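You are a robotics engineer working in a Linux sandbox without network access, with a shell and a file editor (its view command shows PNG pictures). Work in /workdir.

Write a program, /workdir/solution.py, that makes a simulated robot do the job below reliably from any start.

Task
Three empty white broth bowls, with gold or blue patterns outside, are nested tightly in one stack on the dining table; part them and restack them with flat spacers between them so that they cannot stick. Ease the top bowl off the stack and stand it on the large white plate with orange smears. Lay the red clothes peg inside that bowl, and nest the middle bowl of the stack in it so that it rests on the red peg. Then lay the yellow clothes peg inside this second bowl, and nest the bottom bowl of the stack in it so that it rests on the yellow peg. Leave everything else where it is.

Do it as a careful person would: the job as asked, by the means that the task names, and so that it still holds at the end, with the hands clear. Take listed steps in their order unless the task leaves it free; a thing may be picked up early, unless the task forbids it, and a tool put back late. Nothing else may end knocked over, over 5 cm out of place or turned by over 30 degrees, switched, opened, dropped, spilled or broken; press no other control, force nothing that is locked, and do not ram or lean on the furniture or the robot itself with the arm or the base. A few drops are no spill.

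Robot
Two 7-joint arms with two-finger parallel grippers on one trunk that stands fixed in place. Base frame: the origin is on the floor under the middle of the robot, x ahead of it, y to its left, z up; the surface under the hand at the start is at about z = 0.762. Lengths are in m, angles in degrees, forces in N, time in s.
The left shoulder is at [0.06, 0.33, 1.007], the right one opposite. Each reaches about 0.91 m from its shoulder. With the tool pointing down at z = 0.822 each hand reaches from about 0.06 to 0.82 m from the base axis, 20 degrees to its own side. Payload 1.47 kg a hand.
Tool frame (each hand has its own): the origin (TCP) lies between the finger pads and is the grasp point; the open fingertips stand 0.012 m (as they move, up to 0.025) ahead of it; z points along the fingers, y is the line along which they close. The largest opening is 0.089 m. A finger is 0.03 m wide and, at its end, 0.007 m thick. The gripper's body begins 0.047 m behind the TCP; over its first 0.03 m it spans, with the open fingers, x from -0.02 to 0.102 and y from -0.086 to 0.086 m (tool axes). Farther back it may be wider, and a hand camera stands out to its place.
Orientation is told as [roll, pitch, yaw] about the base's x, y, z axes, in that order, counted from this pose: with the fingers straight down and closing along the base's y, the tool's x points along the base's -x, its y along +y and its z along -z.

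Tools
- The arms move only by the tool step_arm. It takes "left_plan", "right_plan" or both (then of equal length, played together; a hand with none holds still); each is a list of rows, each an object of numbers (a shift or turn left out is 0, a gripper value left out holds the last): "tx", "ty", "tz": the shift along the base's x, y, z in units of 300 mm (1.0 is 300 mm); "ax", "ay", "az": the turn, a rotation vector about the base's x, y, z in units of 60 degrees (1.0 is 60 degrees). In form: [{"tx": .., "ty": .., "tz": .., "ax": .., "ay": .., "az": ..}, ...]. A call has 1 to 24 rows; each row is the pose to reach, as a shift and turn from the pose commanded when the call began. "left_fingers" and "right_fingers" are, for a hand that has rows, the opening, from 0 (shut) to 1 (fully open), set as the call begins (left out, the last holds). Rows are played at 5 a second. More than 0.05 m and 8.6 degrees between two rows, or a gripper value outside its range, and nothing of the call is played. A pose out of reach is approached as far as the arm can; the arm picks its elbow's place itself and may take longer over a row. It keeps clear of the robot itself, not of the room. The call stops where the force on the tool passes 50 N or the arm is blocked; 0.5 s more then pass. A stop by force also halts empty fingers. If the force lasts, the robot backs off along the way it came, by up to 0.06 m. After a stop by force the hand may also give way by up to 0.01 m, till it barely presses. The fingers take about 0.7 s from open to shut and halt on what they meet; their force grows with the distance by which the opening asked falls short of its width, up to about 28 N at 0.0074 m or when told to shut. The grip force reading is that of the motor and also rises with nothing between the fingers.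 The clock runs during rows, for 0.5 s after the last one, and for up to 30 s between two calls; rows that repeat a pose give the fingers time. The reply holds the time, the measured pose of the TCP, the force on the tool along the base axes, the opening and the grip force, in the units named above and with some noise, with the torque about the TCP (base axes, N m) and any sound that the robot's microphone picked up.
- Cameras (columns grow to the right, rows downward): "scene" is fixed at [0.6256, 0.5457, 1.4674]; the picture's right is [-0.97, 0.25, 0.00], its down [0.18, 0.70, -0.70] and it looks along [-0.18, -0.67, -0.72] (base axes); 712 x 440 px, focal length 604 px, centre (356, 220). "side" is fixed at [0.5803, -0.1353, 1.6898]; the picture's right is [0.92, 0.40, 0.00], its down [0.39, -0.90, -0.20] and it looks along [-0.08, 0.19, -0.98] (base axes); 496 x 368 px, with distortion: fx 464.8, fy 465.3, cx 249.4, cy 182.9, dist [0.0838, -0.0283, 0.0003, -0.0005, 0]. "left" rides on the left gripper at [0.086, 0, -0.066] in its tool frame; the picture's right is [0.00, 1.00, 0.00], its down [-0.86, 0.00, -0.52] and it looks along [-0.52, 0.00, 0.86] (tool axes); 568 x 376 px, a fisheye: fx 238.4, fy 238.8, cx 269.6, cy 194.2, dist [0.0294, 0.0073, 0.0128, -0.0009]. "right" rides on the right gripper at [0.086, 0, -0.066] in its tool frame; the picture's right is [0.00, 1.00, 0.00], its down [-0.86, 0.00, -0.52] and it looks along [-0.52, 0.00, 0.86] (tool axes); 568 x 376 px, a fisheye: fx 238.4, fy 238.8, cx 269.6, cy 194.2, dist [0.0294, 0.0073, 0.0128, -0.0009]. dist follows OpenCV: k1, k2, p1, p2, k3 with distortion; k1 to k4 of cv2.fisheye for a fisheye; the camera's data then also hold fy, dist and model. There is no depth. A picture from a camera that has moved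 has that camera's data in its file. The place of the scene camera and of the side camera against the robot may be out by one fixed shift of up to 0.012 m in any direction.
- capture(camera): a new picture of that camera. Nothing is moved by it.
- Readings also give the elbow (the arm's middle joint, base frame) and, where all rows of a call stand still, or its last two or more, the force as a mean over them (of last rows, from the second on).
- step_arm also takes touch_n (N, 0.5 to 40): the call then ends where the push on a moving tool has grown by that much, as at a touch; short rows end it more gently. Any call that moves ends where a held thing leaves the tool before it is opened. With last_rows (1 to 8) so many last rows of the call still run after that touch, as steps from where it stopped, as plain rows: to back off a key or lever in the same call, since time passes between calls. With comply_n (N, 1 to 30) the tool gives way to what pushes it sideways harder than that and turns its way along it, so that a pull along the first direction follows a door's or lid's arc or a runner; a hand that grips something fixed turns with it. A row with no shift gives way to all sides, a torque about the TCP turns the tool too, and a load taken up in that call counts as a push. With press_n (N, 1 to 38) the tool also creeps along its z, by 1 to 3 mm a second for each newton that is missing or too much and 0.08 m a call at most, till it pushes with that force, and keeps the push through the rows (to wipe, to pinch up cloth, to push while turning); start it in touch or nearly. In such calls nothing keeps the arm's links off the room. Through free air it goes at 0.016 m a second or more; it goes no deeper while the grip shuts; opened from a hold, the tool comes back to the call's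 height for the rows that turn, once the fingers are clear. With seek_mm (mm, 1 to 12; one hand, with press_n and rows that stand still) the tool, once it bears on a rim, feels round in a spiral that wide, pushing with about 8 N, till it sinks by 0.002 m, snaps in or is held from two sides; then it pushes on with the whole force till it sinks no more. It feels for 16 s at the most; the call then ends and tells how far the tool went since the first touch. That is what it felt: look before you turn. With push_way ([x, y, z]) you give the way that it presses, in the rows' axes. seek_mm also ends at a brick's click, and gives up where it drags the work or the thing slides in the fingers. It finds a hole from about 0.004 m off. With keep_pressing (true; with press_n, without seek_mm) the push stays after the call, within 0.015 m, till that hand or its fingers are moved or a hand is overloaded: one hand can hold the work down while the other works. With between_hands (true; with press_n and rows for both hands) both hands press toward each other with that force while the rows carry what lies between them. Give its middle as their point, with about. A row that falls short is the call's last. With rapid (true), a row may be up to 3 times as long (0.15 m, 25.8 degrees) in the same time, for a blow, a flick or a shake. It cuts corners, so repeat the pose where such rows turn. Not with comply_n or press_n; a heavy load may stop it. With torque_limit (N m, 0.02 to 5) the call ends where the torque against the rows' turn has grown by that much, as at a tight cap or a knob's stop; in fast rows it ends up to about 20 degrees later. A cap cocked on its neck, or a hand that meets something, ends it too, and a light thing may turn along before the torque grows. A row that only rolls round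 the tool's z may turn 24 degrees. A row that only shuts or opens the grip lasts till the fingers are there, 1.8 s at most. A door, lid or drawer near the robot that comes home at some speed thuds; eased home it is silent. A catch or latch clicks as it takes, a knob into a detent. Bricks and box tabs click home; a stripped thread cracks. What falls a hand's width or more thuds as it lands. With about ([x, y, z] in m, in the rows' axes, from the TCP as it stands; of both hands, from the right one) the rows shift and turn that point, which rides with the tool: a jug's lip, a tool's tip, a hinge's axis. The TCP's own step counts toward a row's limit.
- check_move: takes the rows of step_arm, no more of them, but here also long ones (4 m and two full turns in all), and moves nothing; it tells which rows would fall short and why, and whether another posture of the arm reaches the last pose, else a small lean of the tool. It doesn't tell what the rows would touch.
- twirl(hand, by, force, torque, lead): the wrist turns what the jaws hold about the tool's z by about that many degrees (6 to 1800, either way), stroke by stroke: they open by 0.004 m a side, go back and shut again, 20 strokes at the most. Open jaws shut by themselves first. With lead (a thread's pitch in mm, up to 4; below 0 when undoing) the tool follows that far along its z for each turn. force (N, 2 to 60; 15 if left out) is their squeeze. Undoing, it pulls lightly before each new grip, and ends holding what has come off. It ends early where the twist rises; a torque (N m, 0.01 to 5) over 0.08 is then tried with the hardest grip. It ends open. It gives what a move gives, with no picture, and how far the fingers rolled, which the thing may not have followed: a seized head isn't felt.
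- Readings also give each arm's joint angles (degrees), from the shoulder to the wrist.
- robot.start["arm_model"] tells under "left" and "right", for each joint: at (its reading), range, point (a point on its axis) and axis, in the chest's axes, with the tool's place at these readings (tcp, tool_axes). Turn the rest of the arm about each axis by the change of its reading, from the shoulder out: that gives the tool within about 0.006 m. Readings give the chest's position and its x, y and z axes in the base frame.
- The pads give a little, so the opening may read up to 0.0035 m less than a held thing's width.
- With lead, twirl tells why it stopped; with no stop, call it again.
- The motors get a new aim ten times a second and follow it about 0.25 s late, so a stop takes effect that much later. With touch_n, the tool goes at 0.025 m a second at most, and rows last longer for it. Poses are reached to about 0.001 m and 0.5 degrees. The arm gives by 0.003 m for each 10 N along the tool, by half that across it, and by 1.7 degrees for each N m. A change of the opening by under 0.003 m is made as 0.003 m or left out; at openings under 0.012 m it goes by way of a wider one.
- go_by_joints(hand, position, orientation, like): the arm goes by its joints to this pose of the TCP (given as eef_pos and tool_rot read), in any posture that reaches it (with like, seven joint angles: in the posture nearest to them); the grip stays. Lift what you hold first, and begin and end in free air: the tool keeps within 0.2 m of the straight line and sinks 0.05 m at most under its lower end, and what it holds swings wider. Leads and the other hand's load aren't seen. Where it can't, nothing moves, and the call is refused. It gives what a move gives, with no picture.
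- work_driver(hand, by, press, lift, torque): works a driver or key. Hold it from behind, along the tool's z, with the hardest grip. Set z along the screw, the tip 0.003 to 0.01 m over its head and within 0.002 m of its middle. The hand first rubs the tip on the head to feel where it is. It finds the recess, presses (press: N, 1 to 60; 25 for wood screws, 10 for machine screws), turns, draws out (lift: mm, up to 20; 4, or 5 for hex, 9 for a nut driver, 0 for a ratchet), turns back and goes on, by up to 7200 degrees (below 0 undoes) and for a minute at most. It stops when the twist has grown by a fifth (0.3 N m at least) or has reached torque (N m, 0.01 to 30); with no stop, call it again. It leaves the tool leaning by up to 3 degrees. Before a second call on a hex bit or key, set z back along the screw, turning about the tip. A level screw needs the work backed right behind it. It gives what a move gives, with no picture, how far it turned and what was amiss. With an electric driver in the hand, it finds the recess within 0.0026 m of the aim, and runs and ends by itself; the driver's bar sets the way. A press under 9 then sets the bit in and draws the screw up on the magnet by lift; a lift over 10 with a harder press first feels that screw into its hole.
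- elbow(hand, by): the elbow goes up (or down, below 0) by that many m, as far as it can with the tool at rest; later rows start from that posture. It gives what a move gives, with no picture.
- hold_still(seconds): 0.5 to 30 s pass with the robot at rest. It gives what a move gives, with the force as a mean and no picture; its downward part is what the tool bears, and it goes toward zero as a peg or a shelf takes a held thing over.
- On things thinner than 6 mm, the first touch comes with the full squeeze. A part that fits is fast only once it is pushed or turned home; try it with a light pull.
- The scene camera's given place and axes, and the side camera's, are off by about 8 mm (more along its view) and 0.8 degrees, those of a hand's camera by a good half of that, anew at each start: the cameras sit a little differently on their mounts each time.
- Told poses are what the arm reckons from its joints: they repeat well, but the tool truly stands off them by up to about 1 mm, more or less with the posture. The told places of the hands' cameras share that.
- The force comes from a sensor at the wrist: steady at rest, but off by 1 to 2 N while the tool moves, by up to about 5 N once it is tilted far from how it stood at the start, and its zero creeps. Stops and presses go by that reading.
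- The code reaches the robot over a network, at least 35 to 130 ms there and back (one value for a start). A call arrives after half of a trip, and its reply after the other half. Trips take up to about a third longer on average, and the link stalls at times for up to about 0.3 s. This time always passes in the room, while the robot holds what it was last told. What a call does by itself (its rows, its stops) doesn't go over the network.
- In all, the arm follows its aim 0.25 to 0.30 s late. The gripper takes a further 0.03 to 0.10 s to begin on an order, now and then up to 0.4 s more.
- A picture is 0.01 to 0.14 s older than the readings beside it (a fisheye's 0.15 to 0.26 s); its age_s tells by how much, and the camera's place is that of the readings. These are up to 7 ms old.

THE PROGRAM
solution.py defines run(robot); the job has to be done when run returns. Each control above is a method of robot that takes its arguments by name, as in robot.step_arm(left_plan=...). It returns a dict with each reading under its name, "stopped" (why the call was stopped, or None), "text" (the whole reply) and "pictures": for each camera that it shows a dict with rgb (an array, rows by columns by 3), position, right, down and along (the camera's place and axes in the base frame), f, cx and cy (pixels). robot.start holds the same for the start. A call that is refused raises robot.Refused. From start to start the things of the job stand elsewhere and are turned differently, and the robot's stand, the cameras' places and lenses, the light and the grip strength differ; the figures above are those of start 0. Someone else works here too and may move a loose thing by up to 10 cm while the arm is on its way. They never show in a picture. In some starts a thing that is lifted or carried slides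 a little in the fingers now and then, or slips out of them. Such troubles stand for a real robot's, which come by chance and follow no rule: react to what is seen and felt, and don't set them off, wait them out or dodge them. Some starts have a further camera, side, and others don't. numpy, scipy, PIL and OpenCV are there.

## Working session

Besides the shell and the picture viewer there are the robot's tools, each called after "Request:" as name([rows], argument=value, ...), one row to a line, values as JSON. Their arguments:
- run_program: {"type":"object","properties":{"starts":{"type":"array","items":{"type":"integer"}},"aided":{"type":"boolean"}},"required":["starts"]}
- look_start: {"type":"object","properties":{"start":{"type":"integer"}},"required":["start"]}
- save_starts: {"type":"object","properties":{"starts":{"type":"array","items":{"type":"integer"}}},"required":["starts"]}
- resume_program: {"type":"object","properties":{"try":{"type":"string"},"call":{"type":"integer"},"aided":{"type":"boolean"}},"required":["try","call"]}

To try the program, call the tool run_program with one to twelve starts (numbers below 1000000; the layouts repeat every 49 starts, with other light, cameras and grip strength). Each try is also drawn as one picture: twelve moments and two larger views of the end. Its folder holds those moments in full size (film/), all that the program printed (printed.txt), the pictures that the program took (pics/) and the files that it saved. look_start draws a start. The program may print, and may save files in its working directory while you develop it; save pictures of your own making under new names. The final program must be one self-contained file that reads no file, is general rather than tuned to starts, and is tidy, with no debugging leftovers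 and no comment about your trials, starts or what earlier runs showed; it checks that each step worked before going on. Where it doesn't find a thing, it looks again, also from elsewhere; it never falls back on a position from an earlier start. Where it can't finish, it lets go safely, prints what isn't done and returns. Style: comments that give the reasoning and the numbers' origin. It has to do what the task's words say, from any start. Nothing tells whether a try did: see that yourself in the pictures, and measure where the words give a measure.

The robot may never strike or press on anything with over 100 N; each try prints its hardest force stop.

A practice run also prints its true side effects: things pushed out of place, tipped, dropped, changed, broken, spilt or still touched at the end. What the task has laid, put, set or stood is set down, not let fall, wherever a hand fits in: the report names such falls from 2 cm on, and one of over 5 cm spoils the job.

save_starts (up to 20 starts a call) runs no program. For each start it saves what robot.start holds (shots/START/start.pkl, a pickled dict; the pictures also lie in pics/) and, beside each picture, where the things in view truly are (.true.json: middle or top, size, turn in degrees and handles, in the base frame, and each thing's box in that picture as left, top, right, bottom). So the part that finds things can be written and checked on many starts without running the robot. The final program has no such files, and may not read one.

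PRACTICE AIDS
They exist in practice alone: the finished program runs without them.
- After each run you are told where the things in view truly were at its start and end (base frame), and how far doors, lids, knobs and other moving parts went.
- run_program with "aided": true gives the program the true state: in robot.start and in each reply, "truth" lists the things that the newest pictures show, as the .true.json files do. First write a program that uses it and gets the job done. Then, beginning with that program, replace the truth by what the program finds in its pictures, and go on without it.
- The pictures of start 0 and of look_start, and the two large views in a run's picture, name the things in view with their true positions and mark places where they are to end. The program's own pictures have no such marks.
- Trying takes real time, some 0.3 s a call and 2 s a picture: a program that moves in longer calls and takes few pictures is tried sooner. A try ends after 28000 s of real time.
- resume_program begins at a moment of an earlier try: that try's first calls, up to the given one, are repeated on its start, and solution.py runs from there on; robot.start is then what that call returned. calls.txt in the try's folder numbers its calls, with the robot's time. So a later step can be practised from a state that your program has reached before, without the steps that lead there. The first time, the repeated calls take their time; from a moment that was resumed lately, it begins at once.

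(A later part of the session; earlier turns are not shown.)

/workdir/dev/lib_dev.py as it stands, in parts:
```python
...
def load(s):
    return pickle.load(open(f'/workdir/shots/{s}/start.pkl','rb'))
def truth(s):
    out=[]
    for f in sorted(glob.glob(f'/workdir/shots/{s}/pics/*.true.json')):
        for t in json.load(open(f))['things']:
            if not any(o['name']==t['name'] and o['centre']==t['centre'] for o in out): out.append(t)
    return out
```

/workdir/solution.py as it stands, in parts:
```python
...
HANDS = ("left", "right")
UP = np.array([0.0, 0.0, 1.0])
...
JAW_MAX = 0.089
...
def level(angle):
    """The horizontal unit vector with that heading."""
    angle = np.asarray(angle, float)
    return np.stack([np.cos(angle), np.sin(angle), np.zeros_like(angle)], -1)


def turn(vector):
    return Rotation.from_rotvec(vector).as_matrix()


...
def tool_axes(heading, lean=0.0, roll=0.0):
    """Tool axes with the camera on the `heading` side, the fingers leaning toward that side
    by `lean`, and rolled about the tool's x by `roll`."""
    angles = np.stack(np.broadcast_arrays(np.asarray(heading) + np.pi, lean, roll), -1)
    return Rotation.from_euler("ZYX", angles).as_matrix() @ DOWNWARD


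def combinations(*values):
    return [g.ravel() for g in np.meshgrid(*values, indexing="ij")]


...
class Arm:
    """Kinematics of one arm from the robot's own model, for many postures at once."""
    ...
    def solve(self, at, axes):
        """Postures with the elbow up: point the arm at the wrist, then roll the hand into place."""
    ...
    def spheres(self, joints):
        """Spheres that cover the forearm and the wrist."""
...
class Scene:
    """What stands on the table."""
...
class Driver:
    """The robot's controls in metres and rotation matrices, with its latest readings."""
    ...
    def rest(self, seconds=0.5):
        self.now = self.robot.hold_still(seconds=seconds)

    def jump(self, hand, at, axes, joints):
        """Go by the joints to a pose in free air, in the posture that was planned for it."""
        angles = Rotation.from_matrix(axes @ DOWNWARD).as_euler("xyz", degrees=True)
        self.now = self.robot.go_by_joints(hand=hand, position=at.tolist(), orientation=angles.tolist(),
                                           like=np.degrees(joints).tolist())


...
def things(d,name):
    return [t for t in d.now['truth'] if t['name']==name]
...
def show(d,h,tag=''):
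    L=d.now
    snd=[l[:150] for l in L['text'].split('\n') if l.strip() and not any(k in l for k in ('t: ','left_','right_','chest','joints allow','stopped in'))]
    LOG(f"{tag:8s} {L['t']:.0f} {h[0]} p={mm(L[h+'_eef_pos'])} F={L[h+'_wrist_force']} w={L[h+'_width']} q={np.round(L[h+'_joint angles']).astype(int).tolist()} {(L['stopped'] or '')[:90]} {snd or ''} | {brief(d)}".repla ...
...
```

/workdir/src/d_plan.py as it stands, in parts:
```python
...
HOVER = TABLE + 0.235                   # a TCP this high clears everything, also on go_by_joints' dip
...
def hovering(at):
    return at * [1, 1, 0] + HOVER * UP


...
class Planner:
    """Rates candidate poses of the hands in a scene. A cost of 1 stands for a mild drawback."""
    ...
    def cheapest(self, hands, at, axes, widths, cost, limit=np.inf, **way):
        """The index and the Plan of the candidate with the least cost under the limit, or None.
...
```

```bash
cd /workdir && cat src/e_drive.py dev/aid.py dev/x2.py dev/build.py dev/lib_dev.py dev/offl.py
```

```text
# ---------------------------------------------------------------- moving

class Driver:
    """The robot's controls in metres and rotation matrices, with its latest readings."""

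    def __init__(self, robot):
        self.robot, self.now = robot, robot.start
        self.arms = {hand: Arm(robot.start, hand) for hand in HANDS}

    def pose(self, hand):
        rotation = Rotation.from_euler("xyz", self.now[hand + "_tool_rot"], degrees=True)
        return Pose(np.array(self.now[hand + "_eef_pos"], float), rotation.as_matrix() @ DOWNWARD)

    def joints(self, hand):
        return np.radians(self.now[hand + "_joint angles"])

    def width(self, hand):
        return self.now[hand + "_width"]

    def force(self, hand):
        return np.array(self.now[hand + "_wrist_force"], float)

    def rows(self, hand, poses):
        start = self.pose(hand)
        return [dict(zip(("tx", "ty", "tz", "ax", "ay", "az"), map(float, np.r_[
            (at - start.at) / 0.3, turn_between(start.axes, axes) / np.radians(60)]))) for at, axes in poses]

    def play(self, hand, poses, **options):
        """Go through the poses, 24 to a call. Gives the reason if the arm was stopped."""
        for first in range(0, len(poses), 24):
            self.now = self.robot.step_arm(**{hand + "_plan": self.rows(hand, poses[first:first + 24])}, **options)
            if self.now["stopped"]:
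                break
        return self.now["stopped"]

    def glide(self, hand, at, axes=None, step=0.03, **options):
        """Go straight to a pose in rows of at most `step`."""
        start = self.pose(hand)
        return self.play(hand, between(start, Pose(at, start.axes if axes is None else axes), step), **options)

    def shift(self, hand, by, step=0.03, **options):
        return self.glide(hand, self.pose(hand).at + by, step=step, **options)

    def jaws(self, hand, width):
        """Set the opening; four still rows give the fingers the time that they need."""
        self.play(hand, [self.pose(hand)] * 4, **{hand + "_fingers": float(np.clip(width / JAW_MAX, 0, 1))})

    def rest(self, seconds=0.5):
        self.now = self.robot.hold_still(seconds=seconds)

    def jump(self, hand, at, axes, joints):
        """Go by the joints to a pose in free air, in the posture that was planned for it."""
        angles = Rotation.from_matrix(axes @ DOWNWARD).as_euler("xyz", degrees=True)
        self.now = self.robot.go_by_joints(hand=hand, position=at.tolist(), orientation=angles.tolist(),
                                           like=np.degrees(joints).tolist())
def LOG(*x):
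    with open('log.txt','a') as f: f.write(' '.join(map(str,x))+'\n')
def things(d,name):
    return [t for t in d.now['truth'] if t['name']==name]
def mm(v): return '['+','.join(str(int(round(1000*x))) for x in v)+']'
def brief(d):
    if 'truth' not in d.now: return ''
    s=' '.join(f"B{mm(t['centre'])}t{t['tilt']}" for t in things(d,'broth bowl'))
    s+=' '+' '.join(f"P{mm(t['centre'])}h{(t['yaw']+90)%180:.0f}t{t['tilt']}" for t in things(d,'clothes peg'))
    s+=' '+' '.join(f"L{mm(t['centre'])}" for t in things(d,'plate'))+' '+' '.join(f"M{mm(t['centre'])}y{t['yaw']:.0f}" for t in things(d,'mug'))
    return s
def show(d,h,tag=''):
    L=d.now
    snd=[l[:150] for l in L['text'].split('\n') if l.strip() and not any(k in l for k in ('t: ','left_','right_','chest','joints allow','stopped in'))]
    LOG(f"{tag:8s} {L['t']:.0f} {h[0]} p={mm(L[h+'_eef_pos'])} F={L[h+'_wrist_force']} w={L[h+'_width']} q={np.round(L[h+'_joint angles']).astype(int).tolist()} {(L['stopped'] or '')[:90]} {snd or ''} | {brief(d)}".replace(', ',','))
def true_scene(d):
    pl=things(d,'plate')[0]; a=np.radians(pl['yaw']+90)
    Q=turn(a*UP); P=np.array([*pl['centre'][:2],0])
    G=area_points(0); L=(G-P)@Q
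    mask=(gap(L,[0.125,-0.14,0])<0.076)|(((L[...,0]-0.40)/0.15)**2+((L[...,1]+0.105)/0.2)**2<1)|(gap(L,[0.005,-0.44,0])<0.05)
    sc=Scene(plate=Ring(P+(TABLE+PLATE_H)*UP),mug=Ring(P+Q@[0.1396,0.1212,TABLE+MUG_H]),handle=a+np.radians(-80),low=distance_transform_edt(~mask)*CELL,
             bowls=tuple(Ring(np.array(t['centre'])+0.0365*UP) for t in things(d,'broth bowl')))
    pg=sorted(things(d,'clothes peg'),key=lambda t:-((np.array(t['centre'])-P)@Q)[0])
    return sc,[Peg(np.array([*t['centre'][:2],TABLE+PEG_H/2]),np.radians(t['yaw']+90)) for t in pg]
def redpeg(d):
    t=max(things(d,'clothes peg'),key=lambda t:t['centre'][0]); return Peg(np.array([*t['centre'][:2],TABLE+PEG_H/2]),np.radians(t['yaw']+90)),t
def pinch(d,h,peg,along,skew,lean,roll,log=False):
    ph=peg.heading
    hd=(ph+skew+np.pi/2)%np.pi-np.pi/2
    pts=(peg.centre+along*level(hd-skew))[None]
    at,axes=pinch_poses(pts,np.array([hd]),np.array([lean]),TABLE); at,axes=at[0],axes[0]
    Q=turn(level(hd)*roll); axes=Q@axes; at=pts[0]+Q@(at-pts[0])
    slope=max(abs(np.tan(lean)),1e-6); pad=min(0.03/np.cos(lean),PEG_H*(slope+1/slope))
    w=pad*abs(np.tan(skew))+(PEG_W+0.016)/np.cos(skew)
    w=min(w,0.088)
    def low(w): return lowest_tip(axes[None],np.array([w]))[0,2]
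    at[2]=TABLE-low(w)
    d.glide(h,at+0.04*UP,axes,**{h+'_fingers':float(w/JAW_MAX)}); d.glide(h,at+0.006*UP,axes)
    d.glide(h,at-0.005*UP,axes,step=0.002,touch_n=2); z=d.pose(h).at[2]; e=z-at[2]
    zt=z+low(w)-low(PEG_W)+0.001
    if roll:
        d.shift(h,0.001*UP); d.jaws(h,0.022); d.glide(h,np.array([*at[:2],z+low(w)-low(0.022)+0.001]),axes)
    else: d.glide(h,np.array([*at[:2],zt]),axes)
    d.jaws(h,0); w1=d.width(h); F=d.force(h); z=d.pose(h).at[2]
    d.shift(h,0.04*UP,step=0.01); p,t=redpeg(d)
    if log: LOG(f'u{along*1000:.0f} sk{np.degrees(skew):.0f} l{np.degrees(lean):.0f} r{np.degrees(roll):.0f} w{w*1000:.0f} touch err {e*1000:.1f} width {w1} {d.width(h)} F{F} peg',mm(np.array(t['centre'])-pts[0]),'head err %.0f'%np.degrees((p.heading-hd+np.pi/2)%np.pi-np.pi/2),'tilt',t['tilt'],t['foot_top_z'])
    return z
def put(d,h,z):
    a=d.pose(h).at; d.glide(h,np.array([*a[:2],z+0.007])); d.glide(h,np.array([*a[:2],z-0.006]),step=0.002,touch_n=1.5); d.jaws(h,0.028); d.shift(h,0.04*UP)
def carry(d,h,S,head):
    p,t=redpeg(d); P=d.pose(h); da=(head-p.heading+np.pi/2)%np.pi-np.pi/2; Q=turn(da*UP)
    d.glide(h,np.array([*S,P.at[2]])+Q@((P.at-p.centre)*[1,1,0]),Q@P.axes)
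def run(robot):
    d=Driver(robot); h='right'
    for hh,y in (('left',0.40),('right',-0.2)):
        at=np.array([0.5,y,1.03]); ax=tool_axes(0.0,0.0,0.0); q,ok=d.arms[hh].solve(at[None],ax[None]); d.jump(hh,at,ax,q[0])
    sc,pegs=true_scene(d); S=sc.plate.centre[:2]+[0.17,-0.385]
    peg,t=redpeg(d); hd=(peg.heading+np.pi/2)%np.pi-np.pi/2
    d.glide(h,np.array([*peg.centre[:2],0.95]),tool_axes(hd,0.4))
    z=pinch(d,h,peg,0,0,0.4,0,True); d.shift(h,0.12*UP); carry(d,h,S,0); put(d,h,z)
    for along,skew,lean,roll in ((-28,0,62,0),(-14,45,50,0),(-21,22,50,0),(0,0,45,15),(0,30,45,15),(0,-30,45,15),(0,0,30,25),(14,40,40,-20),(-14,40,40,20),(0,45,20,15),(0,-45,20,15),(0,0,8,20),(-28,0,50,20),(0,65,40,0)):
        peg,t=redpeg(d); z=pinch(d,h,peg,0,0,0.1,0); carry(d,h,S,-np.radians(skew)); put(d,h,z)
        peg,t=redpeg(d); z=pinch(d,h,peg,along/1000,*np.radians([skew,lean,roll]),True); put(d,h,z)
import sys,glob
parts=sorted(glob.glob('/workdir/src/[a-z]_*.py'))
s=''.join(open(p).read() for p in parts)
for t in sys.argv[1:]: s+='\n\n'+open(f'/workdir/dev/{t}.py').read()
open('/workdir/solution.py','w').write(s)
compile(s,'solution.py','exec'); print(len(s.splitlines()),'lines')
import json,pickle,numpy as np,glob,os
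def load(s):
    return pickle.load(open(f'/workdir/shots/{s}/start.pkl','rb'))
def truth(s):
    out=[]
    for f in sorted(glob.glob(f'/workdir/shots/{s}/pics/*.true.json')):
        for t in json.load(open(f))['things']:
            if not any(o['name']==t['name'] and o['centre']==t['centre'] for o in out): out.append(t)
    return out
import sys,pickle,time; sys.path.insert(0,'dev')
from lib_dev import load,truth
exec(''.join(open(f'src/{n}.py').read() for n in ('a_head','b_geom','d_plan')))
np.set_printoptions(precision=3,suppress=True,linewidth=200)
def true_scene(s):
    T=truth(s); pl=[t for t in T if t['name']=='plate'][0]; a=np.radians(pl['yaw']+90)
    Q=turn(a*UP); P=np.array([*pl['centre'][:2],0])
    G=area_points(0); L=(G-P)@Q
    mask=(gap(L,[0.125,-0.14,0])<0.076)|(gap(L,[0.40,-0.125,0])<0.16)|(gap(L,[0.005,-0.44,0])<0.05)
    sc=Scene(plate=Ring(P+(TABLE+PLATE_H)*UP),mug=Ring(P+Q@[0.1396,0.1212,TABLE+MUG_H]),handle=a+np.radians(-80),low=distance_transform_edt(~mask)*CELL)
    b=[t for t in T if t['name']=='broth bowl'][0]; S=np.array([*b['centre'][:2],0])
    pg=sorted([t for t in T if t['name']=='clothes peg'],key=lambda t:-((np.array(t['centre'])-P)@Q)[0])
    pegs=[Peg(np.array([*t['centre'][:2],TABLE+PEG_H/2]),np.radians(t['yaw']+90)) for t in pg]
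    m=mask|(gap(G,P)<0.1)|(gap(G,S)<0.08)|(gap(G,sc.mug.centre)<0.045)
    for g in pegs: m|=gap(G,g.centre)<0.036
    hull=np.zeros(m.shape,np.uint8); cv2.fillConvexPoly(hull,cv2.convexHull(cv2.findNonZero(m.astype(np.uint8))),1)
    E=np.array([(62,-100),(62,80),(68,150),(85,205),(110,262),(150,305),(200,330),(260,340),(330,335),(400,310),(470,240),(490,-100)],float)
    E=P+np.c_[(252-E[:,1])*0.002,(190-E[:,0])*0.002,E[:,0]*0]@Q.T
    hull=np.zeros(m.shape,np.uint8); cv2.fillConvexPoly(hull,np.rint(np.c_[(E[:,1]-AREA_Y[0])/CELL,(E[:,0]-AREA_X[0])/CELL]).astype(np.int32),1)
    sc.true_bare=distance_transform_edt(hull)*CELL
    hull=np.zeros(m.shape,np.uint8); cv2.fillConvexPoly(hull,cv2.convexHull(cv2.findNonZero(m.astype(np.uint8))),1)
    sc.bare=(distance_transform_edt(hull)-distance_transform_edt(1-hull))*CELL+0.035
    def bowls(k): return tuple([Ring(S+(TABLE+BOWL_H+NESTED*i)*UP) for i in range(3-k)]+[Ring(P+(TABLE+PLATE_FLOOR+BOWL_H+SPACED*i)*UP) for i in range(k)])
    return sc,pegs,bowls

def fmt(p): return 'none'.ljust(36) if p is None else f'{p.hand[0]} c{p.cost:4.1f} cl{p.clearance*1000:3.0f} u{p.dbg[0]*1000*np.cos(p.dbg[3]):3.0f} sk{p.dbg[1]:3.0f} l{p.dbg[2]:3.0f} w{p.width*1000:2.0f} {"" if p.dbg[5] else "S":1s}'
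if __name__=='__main__':
  for s in (map(int,sys.argv[1:]) if sys.argv[1:] else range(49)):
    st=load(s); arms={h:Arm(st,h) for h in HANDS}; sc,pegs,bowls=true_scene(s)
    pl=Planner(arms,replace(sc,bowls=bowls(1))); peg=pegs[0]
    t=time.time(); line=f'{s:2d} '
    for k in range(6):
        p=pl.peg_grasp(peg); line=f'{s:2d} '+fmt(p).strip()
        if p and p.cost<EASY: break
        r=pl.peg_drag(peg,p.cost if p else np.inf)
        if r is None: line+=' | no drag'; break
        peg=Peg(peg.centre+r[1],peg.heading)
        line+=f' | drag[{pl.dbg[0]:.1f},{pl.dbg[2]}] cl{r[0].clearance*1000:.0f} l{np.degrees(np.arccos(-r[0].axes[2,2])):.0f} w{r[0].width*1000:.0f} {np.rint(r[1][:2]*1000).astype(int)} -> '
    for k in range(3):
        q=pl.peg_into(p.hand,p.hold,pl.scene.bowls[-1])
        if q:
            line+=f' || lay c{q.cost:.1f} cl{q.clearance*1000:.0f} l{np.degrees(np.arccos(-q.axes[2,2])):.0f}'
        if not q or q.cost>3:
            q=pl.peg_aside(p.hand,p.hold,peg.centre)
            if not q: line+=' || NO ASIDE'; break
            line+=f' || aside c{q.cost:.1f} cl{q.clearance*1000:.0f} l{np.degrees(np.arccos(-q.axes[2,2])):.0f} {np.rint(1000*(q.point-sc.plate.centre)[:2])}'
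            r=pl.route(p.hand,p.joints,Pose(p.at,p.axes),Pose(q.at,q.axes),0.014,((p.axes.T@(peg.centre-p.at))[None],np.array([0.01])),0.03)
            line+=' route '+(f'{r[0].at[2]:.3f}' if r else 'NONE')
            peg=Peg(q.point,np.arctan2(q.axes[1,1],q.axes[0,1])+np.pi/2); p=pl.peg_grasp(peg); line+=' '+fmt(p).strip()
        else:
            r=pl.route(p.hand,p.joints,Pose(p.at,p.axes),Pose(q.at,q.axes),0.014,((p.axes.T@(peg.centre-p.at))[None],np.array([0.01])),0.03)
            line+=' route '+(f'{r[0].at[2]:.3f}' if r else 'NONE'); break
    print(line,'edge',round(1000*area_value(sc.true_bare,peg.centre)),np.rint(1000*(peg.centre-sc.mug.centre)[:2]),f'{time.time()-t:.0f}s',flush=True)
```

```bash
cd /workdir && cat dev/cam.py dev/cal1.py dev/cal2.py; ls runs; ls shots/0 shots/0/pics
```

```text
import numpy as np, cv2
def project(c,P):
    P=np.asarray(P,float); d=P-c['position']
    x,y,z=d@c['right'],d@c['down'],d@c['along']
    fy=c.get('fy',c['f']); m=c.get('model')
    if m=='fisheye':
        r=np.hypot(x,y); th=np.arctan2(r,z); k=c['dist']; t2=th*th
        s=th*(1+t2*(k[0]+t2*(k[1]+t2*(k[2]+t2*k[3]))))/np.maximum(r,1e-9)
        u,v=x*s,y*s
    else:
        u,v=x/z,y/z
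        if m:
            k1,k2,p1,p2,k3=c['dist']; r2=u*u+v*v; s=1+r2*(k1+r2*(k2+r2*k3))
            u,v=u*s+2*p1*u*v+p2*(r2+2*u*u), v*s+p1*(r2+2*v*v)+2*p2*u*v
    return np.stack([c['cx']+c['f']*u,c['cy']+fy*v],-1)
def ortho(c,o,e1,e2,w,h,res):
    a,b=np.meshgrid(np.arange(w)*res,np.arange(h)*res)
    P=np.asarray(o)+a[...,None]*np.asarray(e1)+b[...,None]*np.asarray(e2)
    uv=project(c,P).astype(np.float32)
    return cv2.remap(c['rgb'],uv[...,0],uv[...,1],cv2.INTER_CUBIC)
import sys; sys.path.insert(0,'dev')
from lib_dev import *; from cam import *; from base import *
from scipy.optimize import least_squares
from scipy.ndimage import map_coordinates, gaussian_filter
np.set_printoptions(precision=4,suppress=True,linewidth=200)
def toolcam(st,h):
    c=dict(st['pictures'][h]); p=np.array(st[h+'_eef_pos']); R=rpy2R(st[h+'_tool_rot'])
    c['position']=R.T@(np.array(c['position'])-p)
    for k in ('right','down','along'): c[k]=R.T@np.array(c[k])
    return c,p,R
def moved(c,x):
    d=dict(c); Q=Rot.from_rotvec(x[3:6]).as_matrix(); d['position']=c['position']+x[:3]
    for k in ('right','down','along'): d[k]=Q@c[k]
    return d
def model(w,g):
    hx,tip,th,sl,dy=g
    P=[];T=[];N=[]
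    for s in (-1,1):
        y=w/2+dy
        segs=[((hx,y+0.002,tip),(hx,y+th-0.002,tip),3,(0,0,1)),((hx-0.004,y,tip),(-hx+0.004,y,tip),9,(0,-1,0.5)),((-hx,y,tip-0.005),(-hx,y,tip-0.034),12,(0,-1,0)),
              ((hx,y+th+sl*0.003,tip-0.003),(hx,y+th+sl*0.014,tip-0.014),6,(0,1,0))]
        for a,b,n,o in segs:
            a=np.array(a)*[1,s,1];b=np.array(b)*[1,s,1]
            P.append(np.linspace(a,b,n));T.append(np.tile(b-a,(n,1)));N.append(np.tile(np.array(o)*[1,s,1],(n,1)))
    return np.vstack(P),np.vstack(T),np.vstack(N)
def normals(c,P,T,N):
    u=project(c,P); t=project(c,P+0.02*T)-u; n=t[:,::-1]*[1,-1]; n/=np.linalg.norm(n,axis=1)[:,None]
    n*=np.sign(((project(c,P+1e-3*N)-u)*n).sum(1))[:,None]
    return u,n
def samp(im,uv): return map_coordinates(im,[uv[...,1],uv[...,0]],order=1,mode='nearest')
def calib(c,w,g):
    gray=c['rgb'].astype(np.float32).mean(2); P,T,N=model(w,g)
    L=gaussian_filter(np.log(gray+20),1.2)
    G=np.stack(np.meshgrid(*[np.arange(-0.014,0.0141,0.001)]*3,indexing='ij'),-1).reshape(-1,3)
    u,n=normals(c,P,T,N)
    U=project(c,P[None]-G[:,None])
    sc=np.clip(samp(L,U+2*n)-samp(L,U-2*n),-1,0.6).mean(1)
    x=np.r_[G[sc.argmax()],0,0,0]
    S=gaussian_filter(gray,0.6)
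    for rng in (4,2.5):
        u,n=normals(moved(c,x),P,T,N); t=np.arange(-rng,rng+.01,0.1)
        pr=samp(S,u[:,None]+(t[:,None]+0.7)*n[:,None])-samp(S,u[:,None]+(t[:,None]-0.7)*n[:,None])
        k=pr.argmax(1); ok=(k>0)&(k<len(t)-1)&(pr.max(1)>8); E=u+t[k,None]*n
        f=lambda x: np.r_[(((project(moved(c,x),P)-E)*n).sum(1))[ok]/0.4, x[:3]/0.005, x[3:]/0.006]
        x=least_squares(f,x,loss='soft_l1',x_scale=0.005).x
    return x,E,n,ok,sc.max()
if __name__=='__main__':
    g=np.array([0.015,0.012,0.007,0.17,0])
    D=[]
    for s in range(49):
        st=load(s)
        for h in ('left','right'):
            c,p,R=toolcam(st,h); w=st[h+'_width']
            x,E,n,ok,sc=calib(c,w,g)
            r=((project(moved(c,x),model(w,g)[0])-E)*n).sum(1)
            D.append((s,h,x,E,n,ok,sc,r))
    X=np.array([d[2] for d in D]); print('mean',X.mean(0),'std',X.std(0)); print('sc',np.sort([d[6] for d in D])[:10], 'ok',np.sort([d[5].sum() for d in D])[:10])
    r=np.array([d[7] for d in D]); print(np.round(np.median(r,0),2)); print(np.round(r.std(0),2))
    pickle.dump(D,open('/tmp/cal.pkl','wb'))
import sys; sys.path.insert(0,'dev')
from cal1 import *
S=[load(s) for s in range(49)]
g=np.array([0.015,0.012,0.007,0.0,0])
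for it in range(2):
    D=[]
    for s,st in enumerate(S):
        for h in ('left','right'):
            c,p,R=toolcam(st,h); w=st[h+'_width']
            x,E,n,ok,sc=calib(c,w,g)
            D.append((c,w,x,E,n,ok))
    # linear joint fit
    A=np.zeros((5,5));b=np.zeros(5); keep=[]
    for c,w,x,E,n,ok in D:
        f=lambda x,g: np.r_[(((project(moved(c,x),model(w,g)[0])-E)*n).sum(1))[ok]/0.4, x[:3]/0.004, x[3:]/0.005]
        r=f(x,g); Jx=np.stack([(f(x+1e-5*e,g)-r)/1e-5 for e in np.eye(6)],1); Jg=np.stack([(f(x,g+1e-5*e)-r)/1e-5 for e in np.eye(5)],1)
        W=1/np.sqrt(np.sqrt(1+r**2)); W[-6:]=1
        r=r*W;Jx*=W[:,None];Jg*=W[:,None]
        Pj=np.eye(len(r))-Jx@np.linalg.pinv(Jx)
        A+=Jg.T@Pj@Jg; b+=Jg.T@Pj@r
    X=np.array([d[2] for d in D]); print('mean',X.mean(0),'std',X.std(0))
    r=np.array([((project(moved(c,x),model(w,g)[0])-E)*n).sum(1) for c,w,x,E,n,ok in D]); print(np.round(np.median(r,0),2)); print(np.round(1.48*np.median(abs(r),0),2))
    g=g-np.linalg.solve(A,b); print('g',g, np.sqrt(np.diag(np.linalg.inv(A))))
print(np.round(np.linalg.norm(X[:,:3],axis=1)*1000,1)); print(np.round(np.degrees(np.linalg.norm(X[:,3:],axis=1)),2))
004_start0
005_start0
006_start19
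007_start0
008_start111
008_start13
008_start131
008_start33
008_start47
008_start48
008_start49
008_start62
008_start82
008_start96
008_start97
008_start98
009_start10
009_start20
009_start39
009_start5
010_start49
011_start49
shots/0:
pics
start.pkl

shots/0/pics:
000_left.json
000_left.png
000_left.true.json
000_right.json
000_right.png
000_right.true.json
000_scene.json
000_scene.png
000_scene.true.json
000_side.json
000_side.png
000_side.true.json
```

View /workdir/start0/pics/000_scene.png

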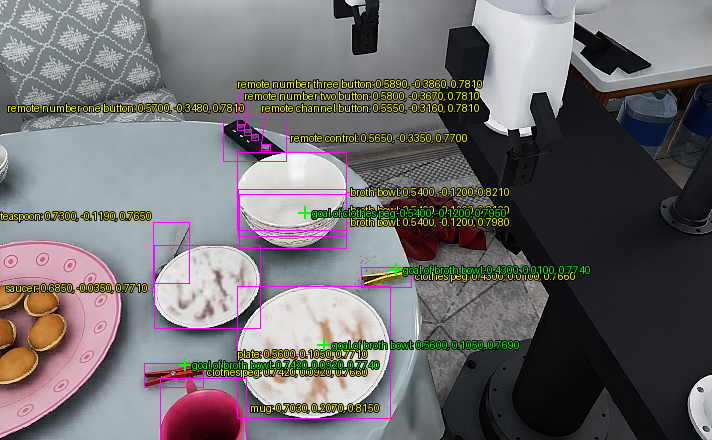

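View /workdir/start0/pics/000_right.png

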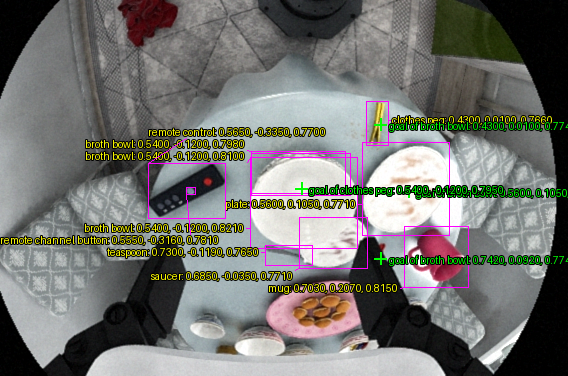

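```bash
cd /workdir && ls runs/006_start19 runs/006_start19/pics; cat runs/006_start19/pics/*001*.json | head -50; cat shots/0/pics/000_right.true.json | head -80; cat dev/e4.py
```

```text
runs/006_start19:
calls.txt
film
film.png
hand_0_0.3.pkl
hand_180_0.3.pkl
hand_90_0.3.pkl
hand_90_1.0.pkl
pics
printed.txt
solution.py

runs/006_start19/pics:
000_left.json
000_left.png
000_right.json
000_right.png
000_scene.json
000_scene.png
000_side.json
000_side.png
005_scene.json
005_scene.png
009_scene.json
009_scene.png
011_scene.json
011_scene.png
015_scene.json
015_scene.png
{"time_s": 0.0, "things": [{"name": "broth bowl", "centre": [0.54, -0.12, 0.821], "size": [0.16, 0.152, 0.073], "yaw": -90.0, "tilt": 0, "foot_top_z": [0.784, 0.857], "box": [250, 157, 357, 248]}, {"name": "plate", "centre": [0.56, 0.105, 0.771], "size": [0.2, 0.19, 0.019], "yaw": -90.0, "tilt": 0, "foot_top_z": [0.762, 0.781], "box": [362, 142, 449, 235]}, {"name": "clothes peg", "centre": [0.742, 0.092, 0.766], "size": [0.014, 0.072, 0.009], "yaw": -92.0, "tilt": 0, "foot_top_z": [0.762, 0.771]}, {"name": "broth bowl", "centre": [0.54, -0.12, 0.81], "size": [0.16, 0.152, 0.073], "yaw": -90.0, "tilt": 0, "foot_top_z": [0.773, 0.846], "box": [251, 153, 350, 195]}, {"name": "clothes peg", "centre": [0.43, 0.01, 0.766], "size": [0.014, 0.072, 0.009], "yaw": -90.0, "tilt": 0, "foot_top_z": [0.762, 0.771], "box": [366, 101, 388, 145]}, {"name": "broth bowl", "centre": [0.54, -0.12, 0.798], "size": [0.16, 0.152, 0.073], "yaw": -90.0, "tilt": 0, "foot_top_z": [0.762, 0.835], "box": [251, 151, 345, 193]}, {"name": "remote power button", "centre": [0.536, -0.28, 0.781], "handles": [[0.536, -0.28, 0.783]], "moves": "slides", "axis": [0.0, 0.0, -1.0], "now": -0.0, "shut_open": [0.0, 0.002]}, {"name": "remote channel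 button", "centre": [0.555, -0.316, 0.781], "handles": [[0.555, -0.316, 0.783]], "moves": "slides", "axis": [0.0, 0.0, -1.0], "now": -0.0, "shut_open": [0.0, 0.002], "box": [186, 187, 195, 194]}, {"name": "remote number one button", "centre": [0.57, -0.348, 0.781], "handles": [[0.57, -0.348, 0.783]], "moves": "slides", "axis": [0.0, 0.0, -1.0], "now": -0.0, "shut_open": [0.0, 0.002]}, {"name": "remote control", "centre": [0.565, -0.335, 0.77], "size": [0.044, 0.17, 0.017], "yaw": 28.0, "tilt": 0, "foot_top_z": [0.762, 0.779], "box": [148, 163, 225, 218]}, {"name": "remote number two button", "centre": [0.58, -0.367, 0.781], "handles": [[0.58, -0.367, 0.783]], "moves": "slides", "axis": [0.0, 0.0, -1.0], "now": -0.0, "shut_open": [0.0, 0.002]}, {"name": "remote number three button", "centre": [0.589, -0.386, 0.781], "handles": [[0.589, -0.386, 0.783]], "moves": "slides", "axis": [0.0, 0.0, -1.0], "now": -0.0, "shut_open": [0.0, 0.002]}, {"name": "saucer", "centre": [0.685, -0.035, 0.771], "size": [0.15, 0.143, 0.019], "yaw": -90.0, "tilt": 0, "foot_top_z": [0.762, 0.781], "box": [299, 217, 367, 268]}, {"name": "teaspoon", "centre": [0.73, -0.119, 0.765], "size": [0.028, 0.133, 0.007], "yaw": -20.0, "tilt": 0, "foot_top_z": [0.762, 0.769], "box": [265, 245, 312, 265]}, {"name": "mug", "centre": [0.703, 0.207, 0.815], "size": [0.123, 0.084, 0.105], "yaw": -80.0, "tilt": 0, "foot_top_z": [0.762, 0.867], "handles": [[0.713, 0.153, 0.822]], "box": [404, 226, 468, 287]}]}def LOG(x):
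    open('log.txt','a').write(x+'\n')
def things(b,name):
    T=b.last['truth']
    return [t for t in T if t['name']==name]
def brief(b):
    s=' '.join(f"B{np.round(np.array(t['centre'])*1000).astype(int).tolist()}t{t['tilt']}" for t in things(b,'broth bowl'))
    s+=' '+' '.join(f"P{np.round(np.array(t['centre'])*1000).astype(int).tolist()}y{t['yaw']:.0f}t{t['tilt']}" for t in things(b,'clothes peg'))
    s+=' '+' '.join(f"L{np.round(np.array(t['centre'])*1000).astype(int).tolist()}" for t in things(b,'plate'))
    return s.replace(', ',',')
def show(s,h,tag=''):
    L=s.last
    snd=[l for l in L['text'].split('\n') if not any(k in l for k in ('t: ','left_','right_','chest','joints allow','stopped in'))]
    LOG(f"{tag:8s} {L['t']:.0f} {h[0]} p={L[h+'_eef_pos']} F={L[h+'_wrist_force']} T={L[h+'_wrist_torque']} w={L[h+'_width']} g={L[h+'_grasp_force']} {(L['stopped'] or '')[:110]} {snd or ''} | {brief(s)}".replace(', ',','))
Bot.show=show
def bowl(b,i,depth):
    h='right'; R=rpy2R([20,0,0]); z=R[:,2]
    def rim():
        t=things(b,'broth bowl')[i]; return np.array(t['centre'])+[0,-0.0765,0.0365]
    for k in range(3):
        r=rim(); b.move(h,r-z*0.07,R,fingers=0.3,tag='above')
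        if np.linalg.norm(rim()-r)>0.002: continue
        b.move(h,r+z*(depth-0.025),R,step=0.01,tag='down')
        if np.linalg.norm(rim()-r)<0.003: break
        b.move(h,r-z*0.09,R,tag='MOVED')
    b.move(h,fingers=0,hold=3,tag='grip')
    p=b.pose(h)[0]
    b.move(h,p+[0,0,0.02],R,step=0.004,hold=2,tag='lift')
    b.move(h,[p[0],p[1],0.945],R,step=0.015,tag='lift')
    for k in range(3):
        tgt=np.array(things(b,'plate')[0]['centre'] if i==0 else things(b,'broth bowl')[i-1]['centre'])
        off=b.pose(h)[0]-things(b,'broth bowl')[i]['centre']
        b.move(h,[tgt[0]+off[0],tgt[1]+off[1],0.952],R,step=0.02,tag='carry')
        if np.linalg.norm((tgt-things(b,'broth bowl')[i]['centre'])[:2])<0.003: break
    if b.last[h+'_width']<0.002: raise RuntimeError('lost')
    p=b.pose(h)[0]; zt=0.769+0.0365+0.0205*i+off[2]
    b.move(h,[p[0],p[1],zt+0.012],R,step=0.012,tag='lower')
    b.move(h,[p[0],p[1],zt-0.015],R,step=0.002,touch_n=3,tag='touch')
    b.move(h,fingers=0.3,hold=3,tag='open')
    b.move(h,b.pose(h)[0]-z*0.05,R,step=0.015,tag='away')
    b.move(h,[0.5,-0.25,0.98],R,tag='park')
def peg(b,i):
    h='left'
    for k in range(3):
        t=things(b,'clothes peg')[i]; c=np.array(t['centre']); yaw=(t['yaw']+90+90)%180-90
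        R=Rot.from_euler('z',yaw,degrees=True).as_matrix()@rpy2R([0,-12 if i==0 else 0,0]); 
        R=R@Rot.from_euler('z',180,degrees=True).as_matrix()
        z=R[:,2]
        b.joints(h,[c[0],c[1],0.92],R,tag='above')
        if np.linalg.norm(c-things(b,'clothes peg')[i]['centre'])>0.002: continue
        tip=np.array([c[0],c[1],0.762])
        b.move(h,tip-0.024*z+[0,0,0.012],R,fingers=0.4,step=0.02,tag='down')
        if np.linalg.norm(c-things(b,'clothes peg')[i]['centre'])<0.002: break
        b.move(h,[c[0],c[1],0.92],R,tag='MOVED')
    b.move(h,tip-0.024*z+[0,0,-0.004],R,step=0.002,touch_n=2,tag='touch')
    b.move(h,b.pose(h)[0]+[0,0,0.0015],R)
    b.move(h,fingers=0,hold=3,tag='grip')
    p=b.pose(h)[0]
    b.move(h,[p[0],p[1],0.92],R,step=0.02,tag='lift')
    for k in range(3):
        tgt=np.array(things(b,'broth bowl')[i]['centre']); off=b.pose(h)[0]-things(b,'clothes peg')[i]['centre']
        b.move(h,[tgt[0]+off[0],tgt[1]+off[1],0.92],R,step=0.03,tag='carry')
        if np.linalg.norm((tgt-things(b,'clothes peg')[i]['centre'])[:2])<0.003: break
    if b.last[h+'_width']<0.002: raise RuntimeError('lost')
    p=b.pose(h)[0]; zt=tgt[2]-0.0365+0.016+off[2]
    b.move(h,[p[0],p[1],zt+0.012],R,step=0.015,tag='lower')
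    b.move(h,[p[0],p[1],zt-0.015],R,step=0.002,touch_n=1.5,tag='touch')
    b.move(h,fingers=0.28,hold=3,tag='open')
    b.move(h,[p[0],p[1],0.94],R,step=0.02,tag='away')
    b.move(h,[0.45,0.38,1.0],R,tag='park')
def run(robot):
    b=Bot(robot)
    b.move('left',[0.42,0.33,1.05],R0)
    try:
        bowl(b,0,0.009); peg(b,0); bowl(b,1,0.009); peg(b,1); bowl(b,2,0.016)
    except RuntimeError as e: LOG(str(e)); print(e); b.still('left',2)cat: 'runs/006_start19/pics/*001*.json': No such file or directory
```

```bash
cd /workdir && python - <<'E'
import sys; sys.path.insert(0,'dev')
from lib_dev import *
R={}
for s in range(49):
    T=truth(s)
    for n in ('broth bowl','plate','mug','clothes peg'):
        L=[t['centre'] for t in T if t['name']==n]
        if n=='clothes peg':
            L=sorted(L,key=lambda c:-c[0]); R.setdefault('red',[]).append(L[0]); R.setdefault('yel',[]).append(L[-1])
        elif L: R.setdefault(n,[]).append(L[0])
for n,v in R.items():
    v=np.array(v); print(n,len(v),v.min(0),np.median(v,0),v.max(0))
st=load(0); print({k:(v if k!='rgb' else v.shape) for k,v in st['pictures']['left'].items()})
print(st.keys())
P=np.array([[load(s)[h+'_eef_pos'] for h in ('left','right')] for s in range(49)]); print(P.min(0),P.max(0))
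E
```

```text
broth bowl 49 [ 0.39  -0.148  0.821] [ 0.59  -0.12   0.821] [ 0.59  -0.07   0.821]
plate 49 [ 0.41  -0.003  0.771] [0.61  0.105 0.771] [0.718 0.155 0.771]
mug 45 [0.553 0.207 0.815] [0.753 0.207 0.815] [0.753 0.257 0.815]
red 49 [0.609 0.066 0.766] [0.831 0.19  0.766] [0.921 0.303 0.766]
yel 49 [ 0.28  -0.06   0.766] [0.478 0.01  0.766] [0.559 0.062 0.766]
{'position': array([0.2831, 0.1284, 1.1637]), 'right': array([-3.e-04,  1.e+00, -1.e-04]), 'down': array([8.552e-01, 4.000e-04, 5.183e-01]), 'along': array([ 5.183e-01,  1.000e-04, -8.552e-01]), 'f': 238.4, 'cx': 269.6, 'cy': 194.2, 'fy': 238.8, 'dist': array([ 0.0294,  0.0073,  0.0128, -0.0009]), 'model': 'fisheye', 'age_s': 0.214, 'rgb': (376, 568, 3)}
dict_keys(['stopped', 'text', 't', 'left_eef_pos', 'left_tool_rot', 'left_wrist_force', 'left_wrist_torque', 'left_width', 'left_grasp_force', 'left_joint angles', 'left_elbow', 'right_eef_pos', 'right_tool_rot', 'right_wrist_force', 'right_wrist_torque', 'right_width', 'right_grasp_force', 'right_joint angles', 'right_elbow', 'chest position', 'chest axes', 'pictures', 'arm_model'])
[[ 0.3529  0.1142  0.9904]
 [ 0.3502 -0.2975  0.9885]] [[ 0.5364  0.3103  1.0984]
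 [ 0.576  -0.1118  1.0985]]
```

```bash
cd /workdir && cat > dev/x3.py <<'E'
import pickle
MOUNT=np.array([0.086,0,-0.066])
def park_pose(hand):
    side=1 if hand=='left' else -1
    return np.array([0.50,side*0.37,1.08]),tool_axes(0.0,np.radians(25),side*np.radians(25))
def viewpoint(d,hands,target,height):
    heading,lean=combinations(np.radians(np.arange(-90,91,15)),np.radians([12,20,28,36,44]))
    axes=tool_axes(heading,lean)
    eye=target+height*UP-(height*np.tan(lean-np.radians(12)))[:,None]*level(heading)
    at=eye-axes@MOUNT
    at[:,2]=np.maximum(at[:,2],HOVER)
    cost=((lean-np.radians(12))/np.radians(12))**2+(heading/np.radians(60))**2
    return Planner(d.arms,Scene()).cheapest(hands,at,axes,JAW_MAX,cost)[1]
def run(robot):
    d=Driver(robot); out=[]
    def snap(tag,hands):
        d.rest()
        for h in hands:
            p=robot.capture(camera=h)['pictures'][h]
            out.append(dict(tag=tag,hand=h,pic=p,now={k:v for k,v in d.now.items() if k!='pictures'}))
    def park(h):
        at,ax=park_pose(h); q,ok=d.arms[h].solve(at[None],ax[None]); d.jump(h,at,ax,q[0]); show(d,h,'park')
    park('left'); park('right'); snap('park',HANDS)
    S=np.array(things(d,'broth bowl')[0]['centre'])*[1,1,0]+0.857*UP
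    P=np.array(things(d,'plate')[0]['centre'])*[1,1,0]+0.781*UP
    a=np.radians(things(d,'plate')[0]['yaw']+90); M=P*[1,1,0]+turn(a*UP)@[0.1396,0.1212,0.867]
    pg=sorted(things(d,'clothes peg'),key=lambda t:t['centre'][0])
    for tag,h,T,H in (('stack','right',S,0.24),('plate','left',P,0.30),('mug','left',M,0.22),('red','left',np.array(pg[-1]['centre']),0.30)):
        v=viewpoint(d,[h],T,H); d.jump(h,v.at,v.axes,v.joints); show(d,h,tag); snap(tag,[h])
        if h=='right': park(h)
    pickle.dump(dict(views=out,start={k:v for k,v in robot.start.items() if k!='pictures'}),open('views.pkl','wb'))
E
sed -i 's|    return at \* \[1, 1, 0\] + HOVER \* UP|    return np.maximum(at, [-np.inf, -np.inf, HOVER])|' src/d_plan.py
python dev/build.py aid x3 && python - <<'E'
import sys; sys.path.insert(0,'dev')
from lib_dev import *
exec(open('solution.py').read())
np.set_printoptions(precision=3,suppress=True)
st=load(0); arms={h:Arm(st,h) for h in HANDS}
for h in HANDS:
    at,ax=park_pose(h); q,ok=arms[h].solve(at[None],ax[None]); c,r=arms[h].spheres(q); print(h,ax[:,2],np.degrees(q),ok,c[0].min(0),c[0].max(0))
E
```

```text
791 lines
left [ 0.383 -0.423 -0.821] [[-26.733 -19.77    5.941 126.198  38.264  64.875 -40.619]] [ True] [0.018 0.302 1.257] [0.406 0.474 1.368]
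right [ 0.383  0.423 -0.821] [[-26.638 -19.788   5.952 126.222  38.262  64.837 -40.569]] [ True] [ 0.018 -0.474  1.257] [ 0.405 -0.303  1.368]
```

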